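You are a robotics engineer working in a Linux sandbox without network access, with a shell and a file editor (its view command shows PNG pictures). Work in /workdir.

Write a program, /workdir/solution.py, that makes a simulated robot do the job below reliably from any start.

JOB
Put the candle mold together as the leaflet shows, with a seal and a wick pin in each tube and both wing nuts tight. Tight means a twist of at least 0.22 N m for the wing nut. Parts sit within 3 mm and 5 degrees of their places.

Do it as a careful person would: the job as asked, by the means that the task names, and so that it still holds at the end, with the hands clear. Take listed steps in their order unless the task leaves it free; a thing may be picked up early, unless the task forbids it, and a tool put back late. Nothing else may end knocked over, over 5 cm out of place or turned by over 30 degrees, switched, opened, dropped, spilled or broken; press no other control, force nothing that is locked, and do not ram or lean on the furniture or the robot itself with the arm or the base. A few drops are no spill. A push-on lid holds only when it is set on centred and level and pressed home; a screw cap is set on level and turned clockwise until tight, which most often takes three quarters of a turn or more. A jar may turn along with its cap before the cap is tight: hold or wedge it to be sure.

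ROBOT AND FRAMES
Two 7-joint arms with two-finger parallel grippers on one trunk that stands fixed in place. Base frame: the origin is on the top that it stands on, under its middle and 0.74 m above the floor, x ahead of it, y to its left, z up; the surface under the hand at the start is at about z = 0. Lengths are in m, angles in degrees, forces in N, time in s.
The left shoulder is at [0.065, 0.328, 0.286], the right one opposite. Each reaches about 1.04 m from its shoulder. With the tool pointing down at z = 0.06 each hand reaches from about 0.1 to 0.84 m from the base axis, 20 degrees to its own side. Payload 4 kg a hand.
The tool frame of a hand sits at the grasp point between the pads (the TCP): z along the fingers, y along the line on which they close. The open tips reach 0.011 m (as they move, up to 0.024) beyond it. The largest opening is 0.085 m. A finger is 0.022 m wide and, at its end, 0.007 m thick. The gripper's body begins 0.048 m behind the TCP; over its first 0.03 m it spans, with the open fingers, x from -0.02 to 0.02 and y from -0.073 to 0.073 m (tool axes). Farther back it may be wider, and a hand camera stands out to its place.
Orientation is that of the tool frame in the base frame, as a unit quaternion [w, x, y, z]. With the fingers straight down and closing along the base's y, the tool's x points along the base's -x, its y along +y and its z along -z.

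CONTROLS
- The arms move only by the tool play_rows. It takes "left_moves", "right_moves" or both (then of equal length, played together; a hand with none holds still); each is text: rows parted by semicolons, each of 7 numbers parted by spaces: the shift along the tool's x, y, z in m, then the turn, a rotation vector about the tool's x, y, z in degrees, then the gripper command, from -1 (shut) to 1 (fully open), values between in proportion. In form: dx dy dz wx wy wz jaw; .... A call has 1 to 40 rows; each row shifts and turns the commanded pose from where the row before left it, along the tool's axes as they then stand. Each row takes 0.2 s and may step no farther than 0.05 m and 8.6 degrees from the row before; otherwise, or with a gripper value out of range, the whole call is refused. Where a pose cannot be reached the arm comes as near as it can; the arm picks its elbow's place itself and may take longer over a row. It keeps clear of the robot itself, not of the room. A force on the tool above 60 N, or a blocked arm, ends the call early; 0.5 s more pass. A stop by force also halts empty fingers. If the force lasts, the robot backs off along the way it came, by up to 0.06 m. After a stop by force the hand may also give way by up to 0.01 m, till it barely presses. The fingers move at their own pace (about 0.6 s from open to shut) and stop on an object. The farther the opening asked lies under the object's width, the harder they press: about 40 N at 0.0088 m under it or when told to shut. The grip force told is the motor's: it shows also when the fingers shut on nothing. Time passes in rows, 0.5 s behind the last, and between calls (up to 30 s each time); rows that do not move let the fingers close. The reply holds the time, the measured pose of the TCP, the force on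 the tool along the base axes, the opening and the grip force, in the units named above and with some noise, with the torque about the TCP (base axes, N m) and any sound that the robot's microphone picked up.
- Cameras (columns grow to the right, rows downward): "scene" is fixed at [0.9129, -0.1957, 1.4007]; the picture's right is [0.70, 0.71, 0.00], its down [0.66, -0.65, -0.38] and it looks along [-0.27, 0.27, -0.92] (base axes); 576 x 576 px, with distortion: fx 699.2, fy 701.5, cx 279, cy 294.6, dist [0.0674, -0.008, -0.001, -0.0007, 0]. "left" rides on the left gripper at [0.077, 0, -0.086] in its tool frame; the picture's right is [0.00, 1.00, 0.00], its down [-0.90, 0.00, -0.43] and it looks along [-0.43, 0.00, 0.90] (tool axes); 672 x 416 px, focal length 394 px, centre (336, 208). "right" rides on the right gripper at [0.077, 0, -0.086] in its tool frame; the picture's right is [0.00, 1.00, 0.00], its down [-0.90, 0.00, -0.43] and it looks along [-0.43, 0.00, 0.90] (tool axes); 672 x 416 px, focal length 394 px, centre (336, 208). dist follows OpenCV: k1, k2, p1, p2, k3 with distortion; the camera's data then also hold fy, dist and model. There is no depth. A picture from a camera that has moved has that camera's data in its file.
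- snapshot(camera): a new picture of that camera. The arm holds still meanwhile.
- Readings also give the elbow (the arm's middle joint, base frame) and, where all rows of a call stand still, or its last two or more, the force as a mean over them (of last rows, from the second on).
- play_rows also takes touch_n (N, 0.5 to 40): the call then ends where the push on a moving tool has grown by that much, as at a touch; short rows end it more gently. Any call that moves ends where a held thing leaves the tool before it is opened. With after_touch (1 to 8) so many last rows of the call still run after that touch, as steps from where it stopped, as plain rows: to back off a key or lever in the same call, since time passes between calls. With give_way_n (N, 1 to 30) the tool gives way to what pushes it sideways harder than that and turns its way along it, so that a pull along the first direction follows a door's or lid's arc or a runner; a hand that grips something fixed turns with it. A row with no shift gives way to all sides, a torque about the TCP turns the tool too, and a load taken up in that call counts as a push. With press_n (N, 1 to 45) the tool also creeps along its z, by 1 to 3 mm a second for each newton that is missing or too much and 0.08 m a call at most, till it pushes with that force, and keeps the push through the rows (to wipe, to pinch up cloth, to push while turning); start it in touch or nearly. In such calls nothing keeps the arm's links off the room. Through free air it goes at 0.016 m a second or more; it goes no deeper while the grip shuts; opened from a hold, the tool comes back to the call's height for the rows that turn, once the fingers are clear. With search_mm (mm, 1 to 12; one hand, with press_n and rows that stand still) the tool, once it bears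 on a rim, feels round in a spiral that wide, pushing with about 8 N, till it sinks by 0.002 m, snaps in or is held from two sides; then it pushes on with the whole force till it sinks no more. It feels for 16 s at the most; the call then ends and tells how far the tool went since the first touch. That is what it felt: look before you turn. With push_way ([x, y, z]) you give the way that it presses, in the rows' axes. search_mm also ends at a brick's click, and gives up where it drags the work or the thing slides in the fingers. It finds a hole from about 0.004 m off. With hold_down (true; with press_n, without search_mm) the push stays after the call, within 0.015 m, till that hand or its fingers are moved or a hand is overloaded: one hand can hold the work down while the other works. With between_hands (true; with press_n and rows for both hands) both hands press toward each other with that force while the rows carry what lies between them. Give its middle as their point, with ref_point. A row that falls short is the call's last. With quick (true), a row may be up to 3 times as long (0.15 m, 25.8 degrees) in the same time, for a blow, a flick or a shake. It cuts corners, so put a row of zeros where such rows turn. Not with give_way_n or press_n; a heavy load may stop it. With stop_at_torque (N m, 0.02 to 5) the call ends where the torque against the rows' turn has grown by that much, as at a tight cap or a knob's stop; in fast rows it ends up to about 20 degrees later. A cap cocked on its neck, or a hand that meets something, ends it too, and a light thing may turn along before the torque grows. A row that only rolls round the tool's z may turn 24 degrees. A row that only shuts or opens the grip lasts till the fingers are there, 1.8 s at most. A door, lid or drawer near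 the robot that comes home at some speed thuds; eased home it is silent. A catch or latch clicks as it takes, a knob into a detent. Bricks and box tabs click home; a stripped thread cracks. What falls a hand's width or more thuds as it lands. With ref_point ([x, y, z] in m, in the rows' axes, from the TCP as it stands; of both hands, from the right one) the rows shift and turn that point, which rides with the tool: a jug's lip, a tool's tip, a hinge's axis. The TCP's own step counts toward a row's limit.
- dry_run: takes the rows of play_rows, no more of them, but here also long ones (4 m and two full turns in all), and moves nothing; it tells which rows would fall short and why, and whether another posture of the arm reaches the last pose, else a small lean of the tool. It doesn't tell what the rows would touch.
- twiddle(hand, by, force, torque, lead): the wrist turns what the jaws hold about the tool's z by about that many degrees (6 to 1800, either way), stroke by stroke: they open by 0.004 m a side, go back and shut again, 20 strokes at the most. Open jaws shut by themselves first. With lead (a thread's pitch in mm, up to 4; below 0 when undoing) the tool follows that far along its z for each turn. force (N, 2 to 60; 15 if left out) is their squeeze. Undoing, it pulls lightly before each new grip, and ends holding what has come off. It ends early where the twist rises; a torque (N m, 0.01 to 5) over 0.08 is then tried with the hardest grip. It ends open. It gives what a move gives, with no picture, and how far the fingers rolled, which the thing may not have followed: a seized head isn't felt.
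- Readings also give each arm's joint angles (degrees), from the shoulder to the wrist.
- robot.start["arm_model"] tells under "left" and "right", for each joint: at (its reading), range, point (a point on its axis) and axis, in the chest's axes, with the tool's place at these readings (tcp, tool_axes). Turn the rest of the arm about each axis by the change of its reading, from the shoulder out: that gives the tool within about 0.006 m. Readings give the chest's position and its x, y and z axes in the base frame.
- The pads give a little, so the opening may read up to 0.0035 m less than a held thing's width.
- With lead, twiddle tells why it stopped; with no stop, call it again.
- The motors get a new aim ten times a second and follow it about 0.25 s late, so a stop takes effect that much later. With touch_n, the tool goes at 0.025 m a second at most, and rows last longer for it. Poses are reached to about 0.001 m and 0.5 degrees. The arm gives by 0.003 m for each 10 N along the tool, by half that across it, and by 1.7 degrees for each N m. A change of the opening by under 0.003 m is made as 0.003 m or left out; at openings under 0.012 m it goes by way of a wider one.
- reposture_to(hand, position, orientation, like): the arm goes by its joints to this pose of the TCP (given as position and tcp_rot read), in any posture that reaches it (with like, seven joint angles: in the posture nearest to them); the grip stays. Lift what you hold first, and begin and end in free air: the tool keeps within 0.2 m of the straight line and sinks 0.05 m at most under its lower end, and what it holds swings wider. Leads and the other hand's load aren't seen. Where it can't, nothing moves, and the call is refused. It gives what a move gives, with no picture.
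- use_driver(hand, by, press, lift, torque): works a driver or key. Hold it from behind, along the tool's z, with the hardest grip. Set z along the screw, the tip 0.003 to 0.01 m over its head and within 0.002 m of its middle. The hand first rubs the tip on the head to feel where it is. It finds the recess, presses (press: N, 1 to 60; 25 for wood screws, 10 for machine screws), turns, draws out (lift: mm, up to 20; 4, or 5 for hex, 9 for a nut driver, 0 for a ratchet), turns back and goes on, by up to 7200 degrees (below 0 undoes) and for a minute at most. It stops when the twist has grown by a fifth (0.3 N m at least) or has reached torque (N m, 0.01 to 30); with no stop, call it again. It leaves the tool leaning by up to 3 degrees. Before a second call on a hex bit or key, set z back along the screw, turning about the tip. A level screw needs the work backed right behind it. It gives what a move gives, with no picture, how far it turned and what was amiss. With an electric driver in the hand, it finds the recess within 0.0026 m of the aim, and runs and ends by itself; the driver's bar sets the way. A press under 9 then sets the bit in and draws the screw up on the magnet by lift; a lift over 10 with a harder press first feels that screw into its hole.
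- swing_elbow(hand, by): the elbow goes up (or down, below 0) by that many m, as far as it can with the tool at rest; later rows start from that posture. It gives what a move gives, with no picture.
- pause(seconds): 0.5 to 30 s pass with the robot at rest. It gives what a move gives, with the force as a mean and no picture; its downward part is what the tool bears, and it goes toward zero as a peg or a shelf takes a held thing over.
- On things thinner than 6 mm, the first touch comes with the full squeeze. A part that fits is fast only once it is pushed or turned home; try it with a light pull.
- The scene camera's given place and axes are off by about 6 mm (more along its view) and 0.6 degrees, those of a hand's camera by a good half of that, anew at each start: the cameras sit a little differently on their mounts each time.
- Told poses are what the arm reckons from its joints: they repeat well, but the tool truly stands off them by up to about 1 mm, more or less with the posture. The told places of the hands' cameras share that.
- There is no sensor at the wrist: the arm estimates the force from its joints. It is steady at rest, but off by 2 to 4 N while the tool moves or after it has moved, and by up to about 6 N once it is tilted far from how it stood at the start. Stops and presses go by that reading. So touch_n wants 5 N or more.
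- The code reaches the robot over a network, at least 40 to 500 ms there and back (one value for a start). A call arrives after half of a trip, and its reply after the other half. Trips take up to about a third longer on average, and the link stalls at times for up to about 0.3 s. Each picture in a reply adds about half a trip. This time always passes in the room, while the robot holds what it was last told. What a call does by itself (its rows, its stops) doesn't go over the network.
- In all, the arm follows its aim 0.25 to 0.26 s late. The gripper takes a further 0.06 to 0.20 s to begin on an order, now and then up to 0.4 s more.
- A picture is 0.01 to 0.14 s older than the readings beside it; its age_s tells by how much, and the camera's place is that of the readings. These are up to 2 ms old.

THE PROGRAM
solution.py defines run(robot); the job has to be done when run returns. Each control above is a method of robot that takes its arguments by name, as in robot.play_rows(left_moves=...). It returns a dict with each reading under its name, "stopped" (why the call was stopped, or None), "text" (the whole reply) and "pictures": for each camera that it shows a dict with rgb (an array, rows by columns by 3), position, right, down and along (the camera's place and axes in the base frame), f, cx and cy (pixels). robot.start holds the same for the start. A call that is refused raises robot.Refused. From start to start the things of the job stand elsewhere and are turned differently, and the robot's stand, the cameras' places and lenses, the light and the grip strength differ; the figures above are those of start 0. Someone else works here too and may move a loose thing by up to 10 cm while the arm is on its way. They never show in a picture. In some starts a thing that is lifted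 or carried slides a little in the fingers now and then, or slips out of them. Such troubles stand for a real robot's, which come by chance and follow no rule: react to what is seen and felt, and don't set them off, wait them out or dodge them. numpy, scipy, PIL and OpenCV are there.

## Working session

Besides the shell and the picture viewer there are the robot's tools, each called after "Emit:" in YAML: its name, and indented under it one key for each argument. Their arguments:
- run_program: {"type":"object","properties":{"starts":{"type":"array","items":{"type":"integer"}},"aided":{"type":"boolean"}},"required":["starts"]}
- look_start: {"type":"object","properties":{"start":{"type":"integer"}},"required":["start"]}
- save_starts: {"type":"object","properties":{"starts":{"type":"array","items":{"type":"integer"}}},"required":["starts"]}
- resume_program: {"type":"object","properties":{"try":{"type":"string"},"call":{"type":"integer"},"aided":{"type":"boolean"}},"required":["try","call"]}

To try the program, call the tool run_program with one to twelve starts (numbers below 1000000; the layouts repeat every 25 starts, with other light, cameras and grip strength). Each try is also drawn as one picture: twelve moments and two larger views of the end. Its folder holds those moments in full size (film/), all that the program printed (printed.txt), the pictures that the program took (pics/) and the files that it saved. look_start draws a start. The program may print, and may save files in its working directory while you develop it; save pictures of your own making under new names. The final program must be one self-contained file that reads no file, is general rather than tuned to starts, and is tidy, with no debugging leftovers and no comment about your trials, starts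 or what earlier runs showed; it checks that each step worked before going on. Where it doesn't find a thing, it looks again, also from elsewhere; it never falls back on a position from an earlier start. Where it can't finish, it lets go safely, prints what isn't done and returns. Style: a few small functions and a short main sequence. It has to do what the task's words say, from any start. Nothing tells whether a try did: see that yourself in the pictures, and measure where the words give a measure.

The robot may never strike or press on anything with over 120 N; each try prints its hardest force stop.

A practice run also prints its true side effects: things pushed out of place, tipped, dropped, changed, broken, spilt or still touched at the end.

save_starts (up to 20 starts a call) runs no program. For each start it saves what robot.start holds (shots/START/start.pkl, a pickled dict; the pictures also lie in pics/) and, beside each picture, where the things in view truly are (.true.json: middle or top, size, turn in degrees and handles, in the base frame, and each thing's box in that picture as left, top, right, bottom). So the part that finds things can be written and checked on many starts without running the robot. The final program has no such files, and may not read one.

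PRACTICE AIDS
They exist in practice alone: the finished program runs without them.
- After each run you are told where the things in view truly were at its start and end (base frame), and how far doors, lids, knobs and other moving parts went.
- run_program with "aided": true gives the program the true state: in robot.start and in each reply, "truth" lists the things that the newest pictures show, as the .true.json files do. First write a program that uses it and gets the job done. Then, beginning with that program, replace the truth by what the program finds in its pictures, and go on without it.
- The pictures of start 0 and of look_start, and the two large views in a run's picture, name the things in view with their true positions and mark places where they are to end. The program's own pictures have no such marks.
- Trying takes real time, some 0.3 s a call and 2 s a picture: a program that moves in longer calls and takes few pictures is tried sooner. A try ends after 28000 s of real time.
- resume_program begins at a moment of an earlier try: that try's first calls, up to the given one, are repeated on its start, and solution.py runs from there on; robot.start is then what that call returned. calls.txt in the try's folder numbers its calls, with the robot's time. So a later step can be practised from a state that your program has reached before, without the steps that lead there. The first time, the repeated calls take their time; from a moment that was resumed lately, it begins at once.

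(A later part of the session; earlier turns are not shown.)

```bash
cd /workdir; wc -l src/*.py; cat src/a_basics.py src/e_arm.py
```

```text
   91 src/a_basics.py
  114 src/b_shapes.py
  206 src/c_vision.py
  162 src/d_find.py
  261 src/e_arm.py
  151 src/f_bench.py
  189 src/g_plan.py
  353 src/h_steps.py
 1527 total
"""Puts the candle mold together: seals, wick pins, tubes, pan, washers, wing nuts."""
from contextlib import suppress
from dataclasses import dataclass, field
from functools import lru_cache, partial
from itertools import product

import cv2
import numpy as np
from scipy.spatial import ConvexHull
from scipy.spatial.transform import Rotation

MM = 0.001
X, Y, Z = np.eye(3)


class Trouble(Exception):
    """A step did not go as it should."""


# ---------------------------------------------------------------- poses (4 x 4, base frame)

def unit(v):
    return v / max(np.linalg.norm(v), 1e-12)


def pose(place=(0, 0, 0), axes=np.eye(3)):
    result = np.eye(4)
    result[:3, :3], result[:3, 3] = axes, place
    return result


def turn(axis, degrees):
    return pose(axes=Rotation.from_rotvec(np.radians(degrees) * unit(axis)).as_matrix())


def nudge(step):
    """The pose given by a shift (m) and a rotation vector (radians)."""
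    return pose(step[:3], cv2.Rodrigues(np.asarray(step[3:6], float))[0])


def inverse(frame):
    return pose(-frame[:3, :3].T @ frame[:3, 3], frame[:3, :3].T)


def carry(frame, points):
    return np.asarray(points) @ frame[:3, :3].T + frame[:3, 3]


def shifted(frame, by):
    return pose(by) @ frame


def turned(frame, axis, degrees, about):
    return pose(about) @ turn(axis, degrees) @ pose(-np.asarray(about)) @ frame


def rotation_between(a, b):
    """The rotation vector (degrees, in a's axes) that takes a's axes to b's."""
    return Rotation.from_matrix(a[:3, :3].T @ b[:3, :3]).as_rotvec(degrees=True)


def angle_between(a, b):
    return np.degrees(np.arccos(np.clip(unit(a) @ unit(b), -1, 1)))


def aligning(a, b):
    """The shortest rotation that takes direction a to direction b."""
    axis = np.cross(a, b)
    return turn(axis if np.linalg.norm(axis) > 1e-9 else np.cross(a, [0.6, 0.8, 0.1]), angle_between(a, b))


def heading(v):
    return np.degrees(np.arctan2(v[1], v[0]))


def wrapped(degrees):
    return (degrees + 180) % 360 - 180


def apart(a, b):
    """Distance between two places as seen from above."""
    return np.hypot(a[0] - b[0], a[1] - b[1])


def tool_pose(place, camera_side, lean=0.0):
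    """Fingers down, the camera toward the given heading, the fingers leant toward the camera."""
    return pose(place) @ turn(Z, camera_side) @ turn(X, 180) @ turn(Y, lean)


def quaternion(frame):
    return np.roll(Rotation.from_matrix(frame[:3, :3]).as_quat(), 1).tolist()


# ---------------------------------------------------------------- room to move

CELL = 2 * MM
MARGINS = (2 * MM, 4 * MM, 8 * MM, 14 * MM, 24 * MM)
CEILING = 0.16
HEADROOM = 0.02


class Ground:
    """The heights of all things as seen from above, widened by each of MARGINS."""

    def __init__(self, solids):
        heights = np.zeros((850, 1000), np.float32)
        for solid in sorted(solids, key=lambda solid: solid[:, 2].max()):
            cv2.fillConvexPoly(heights, cv2.convexHull(self.cells(solid)[:, ::-1].copy()), float(solid[:, 2].max()))
        self.maps = []
        for more in np.diff(MARGINS, prepend=0):
            heights = cv2.dilate(heights, cv2.getStructuringElement(cv2.MORPH_ELLIPSE, (2 * round(more / CELL) + 1,) * 2))
            self.maps.append(heights)

    @staticmethod
    def cells(points):
        return np.clip((points[..., :2] + (0.4, 1.0)) / CELL + 0.5, 0, (849, 999)).astype(np.int32)

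    def heights(self, points, level):
        cells = self.cells(points)
        return self.maps[level][cells[..., 0], cells[..., 1]]

    def clearance(self, points):
        """The widest margin with which the points can come straight down to where they are; else 0."""
        free = 0.0
        for level, margin in enumerate(MARGINS):
            points = points[points[:, 2] < self.heights(points, -1)]
            if np.any(points[:, 2] < self.heights(points, level)):
                break
            free = margin
        return free

    def rise(self, points):
        """How far the points have to go up to travel safely."""
        return np.max(np.maximum(self.heights(points, -1), CEILING) + HEADROOM - points[:, 2])


# ---------------------------------------------------------------- an arm

OPEN = 0.085
STILL = np.zeros(6)


class Arm:
    """One arm with its gripper and camera."""

    def __init__(self, robot, side):
        self.robot, self.side = robot, side
        model = robot.start["arm_model"][side]
        joints = np.array([*model["point"], model["tcp"]]) + robot.start["chest position"]
        self.shoulder = np.append(joints[0, :2], joints[1, 2])
        self.upper, self.fore, self.hand = np.linalg.norm(np.diff(joints[1::2], axis=0), axis=1)
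        self.read(robot.start)
        picture = robot.start["pictures"][side]
        self.mount = inverse(self.pose) @ camera_frame(picture)
        self.tint = white_balance(picture)
        self.correction = np.eye(4)
        self.gap = OPEN
        self.load = self.grip = self.plan = None

    def read(self, reply):
        axes = Rotation.from_quat(np.roll(reply[self.side + "_tcp_rot"], -1)).as_matrix()
        self.pose = pose(reply[self.side + "_position"], axes)
        self.opening = reply[self.side + "_gripper_width"]
        self.force = np.array(reply[self.side + "_wrist_force"])
        self.elbow = np.array(reply[self.side + "_elbow"])
        self.angles = reply[self.side + "_joint angles"]
        self.stopped = reply["stopped"]

    def text(self, rows):
        jaw = 2 * self.gap / OPEN - 1
        return {self.side + "_moves": ";".join(" ".join(f"{value:.6f}" for value in (*row, jaw)) for row in rows)}

    def play(self, rows, **options):
        """Plays the rows; without options, being stopped is trouble."""
        for first in range(0, len(rows), 40):
            self.read(self.robot.play_rows(**self.text(rows[first:first + 40]), **options))
            if self.stopped and not options:
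                raise Trouble(f"the {self.side} arm was stopped: {self.stopped}")
            if self.stopped:
                break

    def rows(self, goals, pace=0.045, swing=8.4):
        rows, here = [], self.pose
        for goal in goals:
            shift, roll = goal[:3, 3] - here[:3, 3], rotation_between(here, goal)
            count = int(max(np.linalg.norm(shift) / pace, np.linalg.norm(roll) / swing)) + 1
            for k in range(count):
                axes = here[:3, :3] @ Rotation.from_rotvec(roll * k / count, degrees=True).as_matrix()
                rows.append(np.append(shift @ axes, roll) / count)
            here = goal
        return rows

    def move(self, *goals, pace=0.045, **options):
        """Goes straight from pose to pose and comes to rest."""
        self.play(self.rows(goals, pace) + [STILL], **options)

    def settle(self, goal):
        """Goes to a pose in free air, as exactly as it can."""
        for _ in range(3):
            self.move(goal, pace=0.01)
            if np.linalg.norm((self.pose - goal)[:3, 3]) < 0.5 * MM and np.linalg.norm(rotation_between(self.pose, goal)) < 0.3:
                break

    def feel(self, goal, force=8, pace=0.02):
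        """Goes toward a pose until something is in the way; returns how far above it the tool stays."""
        self.move(goal, pace=pace, touch_n=force)
        return self.pose[2, 3] - goal[2, 3]

    def lower(self, goal):
        """Goes gently to a pose where nothing should be in the way."""
        for _ in range(2):
            if self.feel(goal) < 2 * MM and apart(self.pose[:3, 3], goal[:3, 3]) < 3 * MM:
                return
        raise Trouble(f"something is in the {self.side} hand's way")

    def lift(self, by):
        self.move(shifted(self.pose, Z * by), pace=0.015)

    def jaws(self, gap):
        self.gap = gap
        self.play([STILL])

    def look(self):
        picture = self.robot.snapshot(camera=self.side)["pictures"][self.side]
        view = View(picture, self.tint, self.correction)
        self.pose = view.told @ inverse(self.mount)
        view.hide(finger_solids(self.opening), self.pose)
        return view

    def polar(self, frame):
        """A pose as radius, bearing and height about the shoulder, and the tool's two leans and its roll."""
        offset = frame[:3, 3] - self.shoulder
        local = turn(Z, -heading(offset)) @ pose(axes=frame[:3, :3])
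        swing = aligning(-Z, local[:3, 2])
        return np.array([np.hypot(*offset[:2]), heading(offset), frame[2, 3],
                         *rotation_between(np.eye(4), swing)[:2], heading((inverse(swing) @ local)[:3, 0])])

    def from_polar(self, radius, bearing, height, sideways, inward, roll):
        swing = nudge([radius, 0, height, *np.radians([sideways, inward, 0])])
        return pose([*self.shoulder[:2], 0]) @ turn(Z, bearing) @ swing @ tool_pose((0, 0, 0), roll)

    def joints(self, frame):
        """The wrist, and the elbow at its highest, for this pose of the tool."""
        wrist = frame[:3, 3] - self.hand * frame[:3, 2]
        span, way = np.linalg.norm(wrist - self.shoulder), unit(wrist - self.shoulder)
        along = min((self.upper ** 2 - self.fore ** 2 + span ** 2) / (2 * span), self.upper)
        return wrist, self.shoulder + along * way + np.sqrt(self.upper ** 2 - along ** 2) * unit(Z - way * way[2])

    def reaches(self, frame):
        wrist, elbow = self.joints(frame)
        across = unit(np.cross(wrist - self.shoulder, Z))
        elbow_ahead = (elbow - self.shoulder) @ np.cross(Z, across)
        if elbow_ahead < 0.03 or not 0.27 < np.linalg.norm(wrist - self.shoulder) < self.upper + self.fore - 0.012:
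            return False
        hinge = np.cross(frame[:3, 2], unit(wrist - elbow))
        return (hinge @ across > 0.25 and angle_between(wrist - elbow, frame[:3, 2]) < 108
                and angle_between(hinge, frame[:3, 1]) < 155 and abs(self.polar(frame)[5]) < 150)

    def links(self, frame):
        """Points along the underside of the upper arm and the forearm."""
        wrist, elbow = self.joints(frame)
        spine = np.vstack([np.linspace(self.shoulder, elbow, 15)[5:], np.linspace(elbow, wrist, 12)])
        across = 0.04 * unit(np.cross(wrist - self.shoulder, Z))
        return np.vstack([spine - 0.06 * Z, spine - 0.05 * Z + across, spine - 0.05 * Z - across])

    def cloud(self):
        """Points all over the hand and what it holds, in the tool frame."""
        if self.load is None:
            return hand_cloud(0.0, OPEN)
        return np.vstack([hand_cloud(0.0, OPEN), carry(self.grip, part_cloud(self.load.shape))])

    def route(self, start, goal, ground, cloud):
        """Poses that lead up from the start, round the shoulder above all things, and to the goal or above it."""
        a, b = (self.polar(shifted(end, Z * max(ground.rise(carry(end, cloud)), 0))) for end in (start, goal))
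        sweep_length = np.linalg.norm([a[0] - b[0], np.radians(a[1] - b[1]) * max(a[0], b[0]), a[2] - b[2]])
        turning = np.linalg.norm([*(a - b)[3:5], a[1] + a[5] - b[1] - b[5]])
        poses = [self.from_polar(*c) for c in np.linspace(a, b, int(max(sweep_length / 0.042, turning / 7.8)) + 2)]
        rises = np.pad([ground.rise(carry(frame, cloud)) for frame in poses], 1)
        return [shifted(frame, Z * max(*rises[k:k + 3], 0)) for k, frame in enumerate(poses)]

    def travel(self, goal, ground):
        """Goes to the goal or, where that lies low, to a safe height above it."""
        if abs(self.angles[2]) > 75 and self.load is None:
            self.unwind()
        poses = self.route(self.pose, goal, ground, self.cloud())
        climb = [poses[0]] * 2 if poses[0][2, 3] > self.pose[2, 3] + 0.02 else []
        self.glide(climb + poses[1:])

    def glide(self, poses):
        """Goes through poses that lie close together; turning the tool lowers the elbow, so it stops to raise that."""
        while poses:
            sway = [abs(self.polar(frame) - self.polar(self.pose)) @ (0, 0, 0, 1 / 15, 0, 1 / 130) for frame in poses]
            count = next((k + 1 for k in range(len(poses)) if sway[k] > 1), len(poses))
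            self.move(*poses[:count])
            self.raise_elbow()
            poses = poses[count:]

    def raise_elbow(self):
        if self.joints(self.pose)[1][2] - self.elbow[2] > 0.025:
            self.read(self.robot.swing_elbow(hand=self.side, by=0.3))

    def home(self):
        return self.from_polar(0.45, np.copysign(40, self.shoulder[1]), 0.42, 0, 0, 0)

    def unwind(self):
        """Goes up and home in the plain posture, with the elbow high."""
        self.move(shifted(self.pose, Z * max(0.4 - self.pose[2, 3], 0)))
        bearing = -abs(self.polar(self.home())[1])
        self.read(self.robot.reposture_to(hand=self.side, position=self.home()[:3, 3].tolist(),
                                          orientation=quaternion(self.home()), like=[bearing, 20, 0, 80, 0, 80, 0]))

    def viewpoints(self, target, distance, ground):
        """The safe poses from which the camera sees the target from this far, or a little farther."""
        for inward, roll in product((20, 0, -20, -40), range(-120, 121, 30)):
            axes = self.from_polar(0, heading(target - self.shoulder), 0, 0, inward, roll)
            camera = axes @ self.mount
            frame = shifted(axes, target - carry(camera, distance * Z))
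            more = max(ground.rise(carry(frame, self.cloud())), 0) / max(-camera[2, 2], 0.1)
            frame = shifted(frame, -more * camera[:3, 2])
            sight = np.linspace(target, carry(frame, self.mount[:3, 3]), 12)[7:]
            if (camera[2, 2] < -0.72 and more < 0.13 and self.reaches(frame)
                    and ground.rise(carry(frame, self.cloud())) < MM
                    and ground.clearance(np.vstack([self.links(frame), sight])) == MARGINS[-1]):
                yield frame

    def tour(self, targets, count, distance, ground):
        """Takes pictures that show the targets, and the room just above them, from as many sides as can be."""
        aims = 0.8 * targets + 0.2 * targets.mean(axis=0)
        stops = [frame for aim in aims for frame in self.viewpoints(aim, distance, ground)]
        if not stops:
            return []
        cameras = np.array(stops) @ self.mount
        rays = np.vstack([targets, targets + 0.1 * Z]) - cameras[:, None, :3, 3]
        right, down, depth = np.moveaxis(rays @ cameras[:, :3, :3], -1, 0)
        rays /= np.linalg.norm(rays, axis=2, keepdims=True)
        worth = (abs(right) < 0.72 * depth) & (abs(down + 0.1 * depth) < 0.34 * depth)
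        worth = worth * distance / np.maximum(depth, distance) * np.clip(-rays[..., 2] - 0.5, 0, 0.35)
        rolls, roll = np.array([self.polar(frame)[5] for frame in stops]), self.polar(self.pose)[5]
        chosen = []
        for _ in range(count):
            best = np.argmax(worth.sum(axis=1) / (1 + abs(rolls - roll) / 1000))
            chosen.append(best)
            novelty = 0.6 * np.minimum(np.linalg.norm(rays - rays[best], axis=2) / 0.7, 1) + 0.01
            worth = worth * np.where(worth[best] > 0, novelty, 1)
        views = []
        while chosen:
            here = self.polar(self.pose)
            nearest = min(chosen, key=lambda k: np.linalg.norm((self.polar(stops[k]) - here) * (200, 2, 0, 1, 1, 1)))
            chosen.remove(nearest)
            self.travel(stops[nearest], ground)
            views.append(self.look())
        return views
```

```bash
cd /workdir; cat src/h_steps.py
```

```text
# ---------------------------------------------------------------- handling a part

@dataclass(frozen=True)
class Way:
    """How a part goes in (mm over its place): where to look, where it meets its guide, where it counts as in."""
    look: float
    guide: float
    home: float


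WAYS = {SEAL: Way(28, 5, 3.8), PIN: Way(32, 17.5, 4), TUBE: Way(36, 14.5, 4), PAN: Way(39, 16, 4),
        WASHER: Way(34, 12.5, 7), NUT: Way(28, 8.5, 11)}
PROBES = MM * np.array([(0, 0, 0), (0, 0, 0), (2, 0, 0), (-2, 0, 0), (0, 2, 0), (0, -2, 0), (4, 0, 0), (-4, 0, 0)])


def grasp(bench, plan):
    """Comes down to the part, looks once more from close by and shuts the fingers on it."""
    arm, part = plan.arm, plan.part
    bench.use(arm)
    part.frame, arm.gap = plan.start.frame, plan.start.gap
    arm.travel(shifted(part.frame @ plan.grip, 0.035 * Z), bench.ground())
    arm.lower(shifted(part.frame @ plan.grip, 0.035 * Z))
    if not part.placed:
        bench.inspect(part, [arm.look()], tilt=3)
    tool = part.frame @ plan.grip
    arm.move(shifted(tool, 0.03 * Z))
    arm.lower(tool)
    if carry(tool, hand_cloud(plan.hold.width * MM))[:, 2].min() < bench.floor(part.shape)(part.middle) + 3.5 * MM:
        stretch = tip_reach(plan.hold.width * MM) - tip_reach(arm.opening)
        arm.feel(shifted(tool, -Z * (stretch + 6 * MM)), force=6, pace=0.001)
        arm.lift(max(stretch - 1.5 * MM, 0))
    arm.jaws(plan.hold.squeeze * MM)
    if not plan.hold.has(arm.opening):
        raise Trouble(f"the fingers did not get hold of the {part.shape.name}")
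    arm.load, arm.grip, arm.plan = part, inverse(arm.pose) @ part.frame, plan


def check_load(arm):
    """Measures how the part sits in the fingers; returns the picture, with the part hidden."""
    view, shape = arm.look(), arm.load.shape
    guess = arm.pose @ arm.grip
    frame, share = first_good([locate([view], shape, guess, (1.5, 0.7, 1.5), (0.3, 0.3, 0.3), 6, arm.pose),
                               locate([view], shape, guess, (4, 0.7, 5), (0.3, 6, 0.3), 16, arm.pose)])
    if share < 0.35:
        raise Trouble(f"the {shape.name} is not in the fingers as it was")
    arm.grip = inverse(arm.pose) @ frame
    view.hide(shape.solids + shape.trim, frame)
    return view


def bring(bench, arm, frame):
    """Lifts the part and carries it to a safe height over this pose."""
    arm.lift(0.04)
    arm.travel(frame @ inverse(arm.grip), bench.ground())


def let_go(arm, gap):
    """Opens the fingers and draws them up, clear of the part."""
    part = arm.load
    part.frame, arm.load = arm.pose @ arm.grip, None
    arm.jaws(gap)
    arm.lift(0.04)


def set_down(arm, stance):
    """Sets the held part down in about this stance."""
    tool = stance.frame @ inverse(arm.grip)
    arm.lower(shifted(tool, 0.012 * Z))
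    arm.feel(shifted(tool, -MM * Z), force=6, pace=0.002)
    let_go(arm, stance.gap)


def offset_of_mold(bench, view, shape, goal):
    """How far the place for a part lies from where it was thought, by a landmark in the picture."""
    if shape is PAN:
        return np.zeros(3)
    if shape is PIN:
        mark, frame = SEAL, pose(goal[:3, 3])
    elif shape in (WASHER, NUT):
        mark, frame = STUD, pose([*goal[:2, 3], bench.base[2, 3] + 0.116])
    else:
        mark, frame = BASE, bench.base
    found, share = locate([view], mark, frame, (1.5, 1.5, 0), 0, 5)
    return (found - frame)[:3, 3] * (share > 0.4)


def insert(bench, arm, goal):
    """Lowers the held part into its place; where it catches, it looks again and tries a little aside."""
    shape, way = arm.load.shape, WAYS[arm.load.shape]
    for probe in PROBES:
        arm.lower(shifted(goal @ inverse(arm.grip), way.look * MM * Z))
        offset = offset_of_mold(bench, check_load(arm), shape, goal)
        tool = shifted(goal @ inverse(arm.grip), offset + arm.pose[:3, :3] @ probe)
        arm.settle(shifted(tool, max(way.look - 14, way.guide + 5) * MM * Z))
        if arm.feel(shifted(tool, -2 * MM * Z), force=6, pace=0.0015) < (way.home + 2) * MM:
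            return
        arm.move(shifted(tool, way.look * MM * Z), pace=0.01)
    raise Trouble(f"the {shape.name} does not go into its place")


def sits(views, part, goal):
    """Whether the pictures show the part in this place; if so, it counts as placed."""
    frame, share = fit_in_place(views, part.shape, goal)
    sideways, height = apart(frame[:3, 3], goal[:3, 3]), frame[2, 3] - goal[2, 3]
    if share > 0.45 and sideways < 3 * MM and abs(height) < WAYS[part.shape].home * MM:
        part.frame, part.placed = frame, True
        return True
    return False


def plan_touching(bench, part, hold):
    plan = best_plan(bench, part, hold)
    if plan is None:
        raise Trouble(f"no hand gets at the {part.shape.name}")
    bench.use(plan.arm)
    return plan


def press_home(bench, seal):
    """Pushes a seal into its cup with the shut finger tips."""
    seal.frame = bench.place_of(seal)
    plan = plan_touching(bench, seal, FINGER_TIPS)
    arm, tool = plan.arm, plan.start.frame @ plan.grip
    arm.gap = 0.0
    arm.travel(tool, bench.ground())
    arm.lower(shifted(tool, 0.02 * Z))
    arm.move(shifted(tool, 0.012 * Z))
    for force in (25, 45):
        arm.feel(shifted(tool, -0.02 * Z), force=force, pace=0.0015)
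        height = carry(arm.pose, hand_cloud(0.0))[:, 2].min() - seal.frame[2, 3] - SEAL.height
        arm.move(shifted(tool, 0.012 * Z))
        if height < 1.2 * MM:
            break
    arm.gap = 0.05
    arm.lift(0.04)
    if height > 1.2 * MM or not sits([arm.look()], seal, seal.frame):
        raise Trouble("the seal does not go home")


def straighten(bench, pin):
    """Pushes a leaning pin's head just past upright, which levers its foot to the middle of the seal."""
    upright = bench.place_of(pin)
    views = bench.close_views(carry(upright, Z * PIN.height))
    for _ in range(4):
        if not sits(views, pin, upright):
            raise Trouble("the wick pin is not to be seen in its seal")
        lean = carry(pin.frame, Z * PIN.height) - carry(upright, Z * PIN.height)
        tools = [tool_pose(carry(upright, Z * (PIN.height + 0.017)), heading(lean) + side) for side in (-90, 90)]
        options = [(arm, tool) for arm in bench.arms for tool in sorted(tools, key=lambda tool: abs(arm.polar(tool)[5]))
                   if arm.reaches(tool)]
        if np.linalg.norm(lean) < 4.8 * MM or not options:
            return
        (arm, tool), play = options[0], 4 * MM
        bench.use(arm)
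        arm.gap = HOLDS[PIN].width * MM + 2 * play
        arm.travel(shifted(tool, lean), bench.ground())
        arm.lower(shifted(tool, lean))
        arm.move(shifted(tool, -unit(lean) * (play + 3 * MM)), pace=0.002)
        arm.lift(0.035)
        views = [arm.look()]


# ---------------------------------------------------------------- the wing nuts

PITCH = 1.25 * MM
TIGHT = 0.4


def rolls(degrees, step, sink=0.0):
    count = int(np.ceil(abs(degrees) / step))
    return [np.array([0, 0, sink, 0, 0, degrees]) / count] * count


def start_thread(arm):
    """Turns the nut onto its stud under a light push, and tells by a light pull whether the thread took."""
    start = arm.pose
    arm.play(rolls(270, 15) + [STILL], press_n=4)
    turned_on = pose([*start[:2, 3], arm.pose[2, 3]], arm.pose[:3, :3])
    rise = arm.feel(shifted(turned_on, 0.012 * Z), force=10, pace=0.001) + 0.012
    if not arm.stopped or rise > 4 * MM:
        return False
    arm.move(turned_on)
    return True


def stroke(arm, centre, most=180):
    """Turns the nut on as far as the wrist goes, after a new grip where need be; centre sinks with it."""
    if arm.polar(arm.pose)[5] < -45:
        arm.jaws(0.043)
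        for _ in range(2):
            arm.play(rolls(-90, 23) + [STILL])
            arm.raise_elbow()
        arm.move(pose(centre, (aligning(arm.pose[:3, 2], -Z) @ arm.pose)[:3, :3]))
        arm.jaws(0.0)
    if not HOLDS[NUT].has(arm.opening):
        raise Trouble("the fingers lost the wing nut")
    before = arm.polar(arm.pose)[5]
    degrees = min(before + 115, 180, most)
    arm.play(rolls(degrees, 8, PITCH * degrees / 360) + [STILL], stop_at_torque=TIGHT)
    degrees = before - arm.polar(arm.pose)[5]
    centre[2] -= PITCH * degrees / 360
    return degrees


def run_down(arm):
    """Turns a started nut down until it nearly meets its washer."""
    centre, left = arm.pose[:3, 3].copy(), 5 * 360
    while left > 10:
        left -= stroke(arm, centre, left)
        if arm.stopped:
            break


def screw_tight(arm):
    """Turns the held nut until it twice resists with a firm twist."""
    centre = arm.pose[:3, 3].copy()
    for _ in range(24):
        stroke(arm, centre)
        if arm.stopped:
            arm.play(rolls(30, 3) + [STILL], stop_at_torque=TIGHT)
            if arm.stopped and "torque" in arm.stopped:
                return
    raise Trouble("the wing nut does not get tight")


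def tighten(bench, nut):
    """Screws a nut tight and makes sure that it has come all the way down."""
    goal = bench.place_of(nut)
    if not sits(bench.close_views(nut.middle), nut, goal):
        raise Trouble("the wing nut is not to be seen on its stud")
    plan = plan_touching(bench, nut, HOLDS[NUT])
    grasp(bench, plan)
    screw_tight(plan.arm)
    let_go(plan.arm, plan.end.gap)
    if not sits(bench.close_views(nut.middle), nut, goal) or nut.frame[2, 3] > goal[2, 3] + 3 * MM:
        raise Trouble("the wing nut is not down on its washer")


# ---------------------------------------------------------------- the job

def choose(bench, parts, goal):
    """A plan for one of the parts, and whether it leads straight to the goal."""
    for detour, planner in enumerate((partial(plan_seating, goal=goal), plan_standing, plan_laying)):
        plan = easiest(planner(bench, part) for part in parts)
        if plan:
            return plan, not detour
    raise Trouble("no loose part of this kind is in sight and within reach")


def take(bench, shape, goal):
    """Takes a part so that it can go to the goal, after setting it down in a better pose where need be."""
    plan, _ = choose(bench, bench.having(shape, placed=False), goal)
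    part = plan.part
    for _ in range(5):
        bench.inspect(part, bench.close_views(carry(part.frame, shape.solids[0].mean(axis=0)), plan.arm))
        plan, direct = choose(bench, [part], goal)
        grasp(bench, plan)
        if direct:
            return plan
        bring(bench, plan.arm, plan.end.frame)
        set_down(plan.arm, plan.end)
        part.frame = at_rest(shape, part.frame, bench.floor(shape))
    raise Trouble(f"the {shape.name} does not come to lie so that it can be fitted")


def seat(bench, plan):
    """Takes the held part to its place and leaves it there."""
    arm, shape, goal = plan.arm, plan.part.shape, plan.end.frame
    if shape is NUT:
        goal = turned(goal, Z, 140 - arm.polar(goal @ plan.grip)[5], goal[:3, 3])
    for _ in range(4):
        bring(bench, arm, goal)
        check_load(arm)
        insert(bench, arm, goal)
        if shape is not NUT or start_thread(arm):
            break
    else:
        raise Trouble("the wing nut does not take the thread")
    if shape is NUT:
        run_down(arm)
    let_go(arm, plan.end.gap)


def install(bench, shape, goal):
    """Brings one part of this shape to a place in the mold; after trouble it first looks at everything anew."""
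    top = carry(goal, Z * shape.height)
    if bench.in_doubt:
        part = Part(shape, goal)
        if sits(bench.close_views(top), part, goal):
            bench.parts.append(part)
        bench.survey()
        if part.placed:
            return
    plan = take(bench, shape, goal)
    seat(bench, plan)
    if not (sits([plan.arm.look()], plan.part, goal) or sits(bench.close_views(top), plan.part, goal)):
        raise Trouble(f"the {shape.name} is not in its place")


def back_off(bench):
    """Frees the hands after trouble: a loose part that is still held goes back where it came from."""
    for arm in bench.arms:
        with suppress(Trouble):
            arm.play([STILL])
            if arm.load and not arm.load.placed and arm.plan.hold.has(arm.opening):
                bring(bench, arm, arm.plan.start.frame)
                set_down(arm, arm.plan.start)
        arm.load = None
        with suppress(Trouble):
            arm.jaws(max(arm.gap, min(arm.opening + 0.01, OPEN)))
            arm.lift(np.clip(bench.ground().rise(carry(arm.pose, arm.cloud())), 0, 0.04))
    bench.in_doubt = True


def persist(step, bench, *things):
    """Tries a step again and again, with free hands each time."""
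    for tries_left in reversed(range(6)):
        try:
            return step(bench, *things)
        except (Trouble, bench.robot.Refused) as trouble:
            back_off(bench)
            if not tries_left:
                raise
            print(f"Trying again: {trouble}.")


def assemble(bench):
    """The leaflet's steps: each kind of part goes in, then its after-care follows."""
    after_care = {SEAL: [(press_home, SEAL)], TUBE: [(straighten, PIN)], NUT: [(tighten, NUT)] * 2 + [(straighten, PIN)]}
    for shape, places in PLACES.items():
        for place in places:
            persist(install, bench, shape, bench.base @ pose(place))
        for step, kind in after_care.get(shape, ()):
            for part in bench.having(kind, placed=True):
                persist(step, bench, part)


def run(robot):
    bench = Bench(robot)
    try:
        for arm in bench.arms:
            arm.unwind()
        bench.get_bearings()
        assemble(bench)
        print("The mold is together and both wing nuts are tight.")
    except (Trouble, robot.Refused) as trouble:
        missing = [f"{count - len(bench.having(shape, placed=True))} x {shape.name}" for shape, count in KIT.items()]
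        print(f"Not finished: {trouble}. Still to be fitted: {', '.join(missing)}.")
    if bench.base is not None:
        with suppress(Trouble, robot.Refused):
            bench.use(None)
```

```bash
cd /workdir; cat src/f_bench.py src/g_plan.py
```

```text
# ---------------------------------------------------------------- what is where

@dataclass(eq=False)
class Part:
    shape: Shape
    frame: np.ndarray
    placed: bool = False

    @property
    def middle(self):
        return carry(self.frame, self.shape.middle)

    @property
    def solids(self):
        return [carry(self.frame, solid) for solid in self.shape.solids + self.shape.trim]


class Bench:
    """The two arms, the mold's base, the leaflet and the parts."""

    def __init__(self, robot):
        self.robot = robot
        self.arms = [Arm(robot, "left"), Arm(robot, "right")]
        self.base = self.leaflet = None
        self.parts = []
        self.in_doubt = False

    def ground(self, without=None):
        solids = [MAST] + [lathe((55, 0), (55, 350), at=arm.shoulder[:2] / MM) for arm in self.arms]
        solids += [carry(self.base, solid) for solid in (BOARD, STOOLS, *BASE.solids, *FITTINGS)]
        solids += [carry(self.leaflet, solid) for solid in LEAFLET]
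        carried = [without] + [arm.load for arm in self.arms]
        return Ground(solids + [solid for part in self.parts if part not in carried for solid in part.solids])

    def floor(self, shape):
        """The height of what a thing of this shape may lie on, as a function of the place."""
        pans = [part.solids[0] for part in self.parts if part.shape is PAN and part.placed and shape is not PAN]
        return partial(Ground([carry(self.base, solid) for solid in (BOARD, *BASE.solids)] + pans).heights, level=0)

    def sockets(self):
        """Where the foot of a standing pin can be."""
        return [*carry(self.base, HOLDERS), *(part.frame[:3, 3] for part in self.having(SEAL, placed=True))]

    def having(self, shape, placed):
        return [part for part in self.parts if part.shape is shape and part.placed == placed]

    def place_of(self, part):
        """The place in the mold that the part is nearest to."""
        goals = [self.base @ pose(place) for place in PLACES[part.shape]]
        return min(goals, key=lambda goal: apart(goal[:3, 3], part.middle))

    def use(self, arm):
        """Takes the other arm out of this one's way."""
        for other in self.arms:
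            if other is not arm and np.linalg.norm((other.pose - other.home())[:3, 3]) > 0.02:
                other.travel(other.home(), self.ground())

    def tour(self, arm, targets, count, distance):
        self.use(arm)
        views = arm.tour(np.reshape(targets, (-1, 3)), count, distance, self.ground())
        for view in views:
            view.hide(LEAFLET, self.leaflet)
        return views

    def close_views(self, target, first=None):
        """Two pictures of a place from near by, taken by this arm if it can."""
        for arm, distance in product(sorted(self.arms, key=lambda arm: arm is not first), (0.24, 0.32)):
            if any(True for _ in arm.viewpoints(target, distance, self.ground())):
                return self.tour(arm, target, 2, distance)
        raise Trouble("no camera gets near enough")

    def find_board(self):
        """Finds the board and the leaflet roughly, with the scene camera."""
        for _ in range(3):
            picture = self.robot.snapshot(camera="scene")["pictures"]["scene"]
            view = View(picture, white_balance(picture))
            boards = sweep([view], BOARD_MARKS, pose([0.5, 0, 0.009]), (0.4, 0.5), 0.008, np.arange(0, 360, 3))
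            if boards and boards[0][0] > 1.5:
                self.base = boards[0][1]
                facing = pose([*self.base[:2, 3], 0]) @ turn(Z, heading(view.eye - self.base[:3, 3]) + 90)
                self.leaflet = sweep([view], LEAFLET_MARKS, facing, (0.45, 0.45), 0.007, np.arange(-110, 111, 3))[0][1]
                self.arms.sort(key=lambda arm: apart(arm.shoulder, self.base[:3, 3]))
                return
        raise Trouble("the board with the mold's base is not to be seen")

    def calibrate(self, arm, views, doubt):
        """Finds how the arm's camera truly sits, and with that the base, whose place is in doubt by so much."""
        def seen_in(view):
            return lambda n: view.frame @ inverse(view.frame @ nudge(n[:6])) @ self.base @ nudge([*n[6:9], 0, 0, n[9]])

        spread = [0.004] * 3 + [0.006] * 3 + [doubt, doubt, 0.05 * doubt, 2 * doubt]
        numbers, share = adjust([(view, BASE, seen_in(view)) for view in views], spread, 12)
        if share < 0.5:
            raise Trouble(f"the {arm.side} camera does not show the mold's base")
        self.move_base(self.base @ nudge([*numbers[6:9], 0, 0, numbers[9]]))
        arm.correction = arm.correction @ nudge(numbers[:6])
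        for view in views:
            view.frame = view.told @ arm.correction

    def move_base(self, base):
        self.base, self.leaflet = base, base @ inverse(self.base) @ self.leaflet

    def get_bearings(self):
        """Finds the base exactly, calibrates both hand cameras on it and finds the parts."""
        self.find_board()
        near, far = self.arms
        far_views, views = (self.tour(arm, carry(self.base, 0.012 * Z), 5, 0.32) for arm in (far, near))
        for _, base in sweep(views, BOARD_MARKS, self.base, (0.05, 0.05), 0.004, np.arange(-6, 7))[:1]:
            self.move_base(base)
        self.calibrate(near, views, 0.01)
        views += self.overview(near, 1.0)
        self.calibrate(near, views, 0.01)
        self.calibrate(far, far_views, 0.0005)
        self.survey(views)

    def overview(self, arm, size):
        return self.tour(arm, carry(self.base, patch((-470, 470), (-250, 160), 10, 9, 4) * size), 14, 0.41 * size)

    def survey(self, views=()):
        """Finds all loose parts anew; while any is missing, it looks from more sides and farther out."""
        views, self.in_doubt = list(views) or self.overview(self.arms[0], 1.0), False
        for arm, size in ((self.arms[1], 1.0), (self.arms[0], 1.3), (self.arms[1], 1.3), (None, 0)):
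            self.recognise(views)
            if len(self.parts) == sum(KIT.values()) or arm is None:
                return
            views += self.overview(arm, size)

    def recognise(self, views):
        self.parts = [part for part in self.parts if part.placed]
        centre = self.base @ pose([0, -0.04, 0])
        for shape, count in KIT.items():
            known = self.having(shape, placed=True)
            if len(known) < count:
                for frame in sightings(views, shape, centre, (0.64, 0.38), self.floor(shape), self.sockets()):
                    part = Part(shape, frame)
                    if len(known) < count and all(np.linalg.norm(part.middle - other.middle) > 0.022 for other in known):
                        known.append(part)
                        self.parts.append(part)

    def inspect(self, part, views, tilt=10):
        """Brings a part's pose up to date."""
        shape, floor, sockets = part.shape, self.floor(part.shape), self.sockets()
        guesses = [part.frame]
        if len(views) > 1:
            guesses += sightings(views, shape, pose([*part.middle[:2], 0]), (0.02, 0.02), floor, sockets)[:1]
        frame, share = first_good([refit(views, shape, guess, floor, sockets, tilt) for guess in guesses])
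        if share < 0.35:
            raise Trouble(f"the {part.shape.name} is not where it was")
        part.frame = frame


# ---------------------------------------------------------------- choosing how to take a part

@dataclass(eq=False)
class Hold:
    """The pads close on a width at a height on an axis, that spot lying at one of depths behind their tips (mm)."""
    height: float
    depths: tuple
    width: float
    squeeze: float = 0.0
    spins: tuple = (90,)
    leans: tuple = (0, 165)
    slides: tuple = (0, 4, -4, 7, -7)
    axis: np.ndarray = field(default_factory=pose)
    rough: bool = False

    def grip(self, spin, lean, slide, depth):
        """A pose of the tool in the part's frame; slide is how far off the pads' middle the spot lies."""
        tool = self.axis @ tool_pose(Z * self.height * MM, spin, lean)
        return tool @ pose([slide * MM, 0, depth * MM - tip_reach(self.width * MM)])

    def grips(self):
        """Lists (cost, grip), the plainest first."""
        leans = [lean for lean in np.arange(-165, 166, 7.5) if self.leans[0] <= abs(lean) <= self.leans[1]]
        choices = product(self.spins, leans, self.slides, self.depths)
        return sorted(((abs(lean) / 15 + abs(slide) / 4.5 + 1.5 * self.depths.index(depth),
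                        self.grip(spin, lean, slide, depth)) for spin, lean, slide, depth in choices), key=lambda item: item[0])

    def has(self, opening):
        """Whether this opening of the shut fingers tells that they hold the part."""
        return max(self.width - (13 if self.rough else 4.5), 2) < opening / MM < self.width + (16 if self.rough else 3)


HOLDS = {SEAL: Hold(10.8, (3.8, 2), 34.6, 31), PIN: Hold(127.8, (7.3, 5, 3), 12.8), TUBE: Hold(87.5, (12.5, 7), 40),
         PAN: Hold(8.5, (6.5, 4.3), 54, spins=(0,), leans=(0, 30)), WASHER: Hold(1.75, (3.25, 1.05), 24, leans=(0, 45)),
         NUT: Hold(17, (4.8, 2.6), 2.8, spins=(0,), leans=(0, 0))}
WING_TIPS = Hold(16.5, (11, 5), 36, leans=(0, 45))
FINGER_TIPS = Hold(17.5, (0,), 0, leans=(0, 30))
LYING = {SEAL: 100, PIN: 88, TUBE: 90}


def under(nut, height):
    """A level frame, given in the nut's, on the ground under a point of its axis and with y along the wings."""
    spot = [*carry(nut.frame, Z * height * MM)[:2], lowest(NUT, nut.frame)]
    return inverse(nut.frame) @ pose(spot) @ turn(Z, heading(nut.frame[:3, 0]) + 90)


def across_wings(nut, aslant=True):
    """The hold on a nut's wing tips; held aslant, a lying nut can be tipped up."""
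    if not is_lying(nut.frame):
        return WING_TIPS
    leans, slides = ((15, 30), (6.5, -6.5)) if aslant else ((0, 0), (0, 4, -4, 7, -7))
    return Hold(4, (1.3, -0.5), 36, spins=(0, 180), leans=leans, slides=slides, axis=under(nut, 16.5))


def end_to_end(nut):
    """A rough hold along a lying nut's axis, good enough to shift it."""
    return Hold(7, (6.2, 3.7, 1.2, -1.8, -3.8), 22, spins=(90, 270, 75, 105, 255, 285), leans=(0, 45),
                axis=under(nut, 11), rough=True)


@dataclass
class Stance:
    """A part's pose, the opening with which the fingers come or go there, and how easy that is."""
    ease: float
    frame: np.ndarray
    gap: float


@dataclass
class Plan:
    ease: float
    arm: Arm
    part: Part
    hold: Hold
    grip: np.ndarray
    start: Stance
    end: Stance


def alike(shape, frame):
    """The poses in which the shape looks just as it does in this one."""
    frames = [frame @ turn(Z, spin) for spin in range(0, 360, 180 if shape in (PAN, NUT) else 15)]
    return frames + [frame @ pose(2 * shape.middle) @ turn(X, 180) for frame in frames if shape in (TUBE, WASHER)]


def stances(arm, frames, hold, grip, ground, play=-0.4 * MM):
    """Yields a stance for each of the frames at which the hand has room, when raised by play."""
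    for frame in frames:
        tool = shifted(frame @ grip, Z * play)
        if tool[2, 2] > -0.48 or not arm.reaches(tool):
            continue
        for extra, cost in ((16, 0), (8, 1.5)):
            gap = (hold.width + extra) * MM
            room = ground.clearance(np.vstack([carry(tool, hand_cloud(hold.width * MM, gap)), arm.links(tool)]))
            if room and arm.reaches(shifted(tool, Z * max(CEILING + HEADROOM - frame[2, 3], 0.03))):
                awkward = angle_between(tool[:3, 2], -Z) / 60 + abs(arm.polar(tool)[5]) / 200
                yield Stance(np.log2(min(room / MM, 14)) - cost - awkward, frame, gap)
                break


def easiest(options):
    return max(filter(None, options), key=lambda option: option.ease, default=None)


def best_plan(bench, part, hold, ends=None):
    """The easiest way to take a part and to let it go at one of ends(arm, grip, ground); None if there is none."""
    ground, best = bench.ground(without=part), None
    for (cost, grip), (rank, arm) in product(hold.grips(), enumerate(bench.arms)):
        cost, bar = cost + 2 * rank, best.ease if best else -np.inf
        start = 7 - cost > bar and easiest(stances(arm, alike(part.shape, part.frame), hold, grip, ground))
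        if start and start.ease + 3.5 - cost > bar:
            end = easiest(ends(arm, grip, ground)) if ends else start
            if end and start.ease + end.ease - cost > bar:
                best = Plan(start.ease + end.ease - cost, arm, part, hold, grip, start, end)
    return best


def plan_seating(bench, part, goal):
    """A plan that takes the part straight to its place."""
    hold = HOLDS[part.shape]
    frames = [frame for frame in alike(part.shape, goal) if frame[2, 2] > 0]
    return best_plan(bench, part, hold, lambda arm, grip, ground: stances(arm, frames, hold, grip, ground, 2.5 * MM))


def free_spots(bench, part):
    """Roomy spots on the board, the best first."""
    ground, spots = bench.ground(without=part), carry(bench.base, patch((-350, 350), (-135, 75), 0, 29, 8))
    around = lathe((0, 1), (13, 1), (26, 1), (40, 35), (50, 35), steps=16)
    spots = [spot for spot in spots if ground.clearance(spot + around) and apart(spot, part.middle) > 0.03]
    return sorted(spots, key=lambda spot: apart(spot, bench.base[:3, 3]) - 10 * ground.clearance(spot + around)
                  - 10 * ground.clearance(spot + lathe((80, 50))))[:30]


def tipped(shape, frame, tilt):
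    """The pose of a lying shape after it has been tipped to this tilt and set down over the origin."""
    axis = frame[:3, 2]
    frame = turn(np.cross(axis, Z), angle_between(axis, Z) - tilt) @ pose(axes=frame[:3, :3]) @ pose(-shape.middle)
    return shifted(frame, -Z * lowest(shape, frame))


def on_free_spots(bench, part, rests, step=30):
    """Lists (cost, pose) for these poses over the origin, moved to the free spots and turned in steps."""
    ground, cloud = bench.ground(without=part), part_cloud(part.shape)
    choices = product(enumerate(free_spots(bench, part)), enumerate(rests), range(0, 360, step))
    poses = [(rank / 12 + k / 2, pose(spot) @ turn(Z, degrees) @ rest) for (rank, spot), (k, rest), degrees in choices]
    return [(cost, frame) for cost, frame in poses if ground.clearance(carry(frame, cloud) + MM * Z) > 0.005]


def plan_shifting(bench, part, hold, poses):
    """A plan that sets the part down in one of these (cost, pose)."""
    def ends(arm, grip, ground):
        best = -np.inf
        for cost, frame in sorted(poses, key=lambda item: item[0]):
            if best < 3 - cost:
                for stance in stances(arm, alike(part.shape, frame), hold, grip, ground, 1.5 * MM):
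                    best = max(best, stance.ease - cost)
                    yield Stance(stance.ease - cost, stance.frame, stance.gap)

    return best_plan(bench, part, hold, ends)


def plan_standing(bench, part):
    """A plan that stands the part up; a lying nut is tipped up so far that it settles on its foot."""
    shape = part.shape
    hold = across_wings(part) if shape is NUT else HOLDS[shape]
    if shape is NUT and is_lying(part.frame):
        rests = [tipped(NUT, part.frame, tilt) for tilt in (30, 37)]
    else:
        rests = [] if shape is PIN else [resting(shape, 0)]
    return plan_shifting(bench, part, hold, on_free_spots(bench, part, rests, 30 if shape in (PAN, NUT) else 360))


def plan_laying(bench, part):
    """A plan that lays the part where there is room to take it aslant."""
    shape, ground, poses = part.shape, bench.ground(without=part), []
    if shape is NUT and is_lying(part.frame):
        rest, holds, later = tipped(NUT, part.frame, 97), [across_wings(part, aslant=False), end_to_end(part)], WING_TIPS
    elif shape in LYING:
        rest, holds, later = resting(shape, LYING[shape]), [HOLDS[shape]], HOLDS[shape]
    else:
        return None
    for cost, frame in on_free_spots(bench, part, [rest]):
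        handy = easiest(stance for side in (-1, 1) for stance in stances(
            bench.arms[0], [frame, frame @ turn(Z, 180)], later, later.grip(90, 52.5 * side, -7 * side, 0), ground, 8 * MM))
        if handy:
            poses.append((cost + 3 - handy.ease, frame))
    return easiest(plan_shifting(bench, part, hold, poses) for hold in holds)
```

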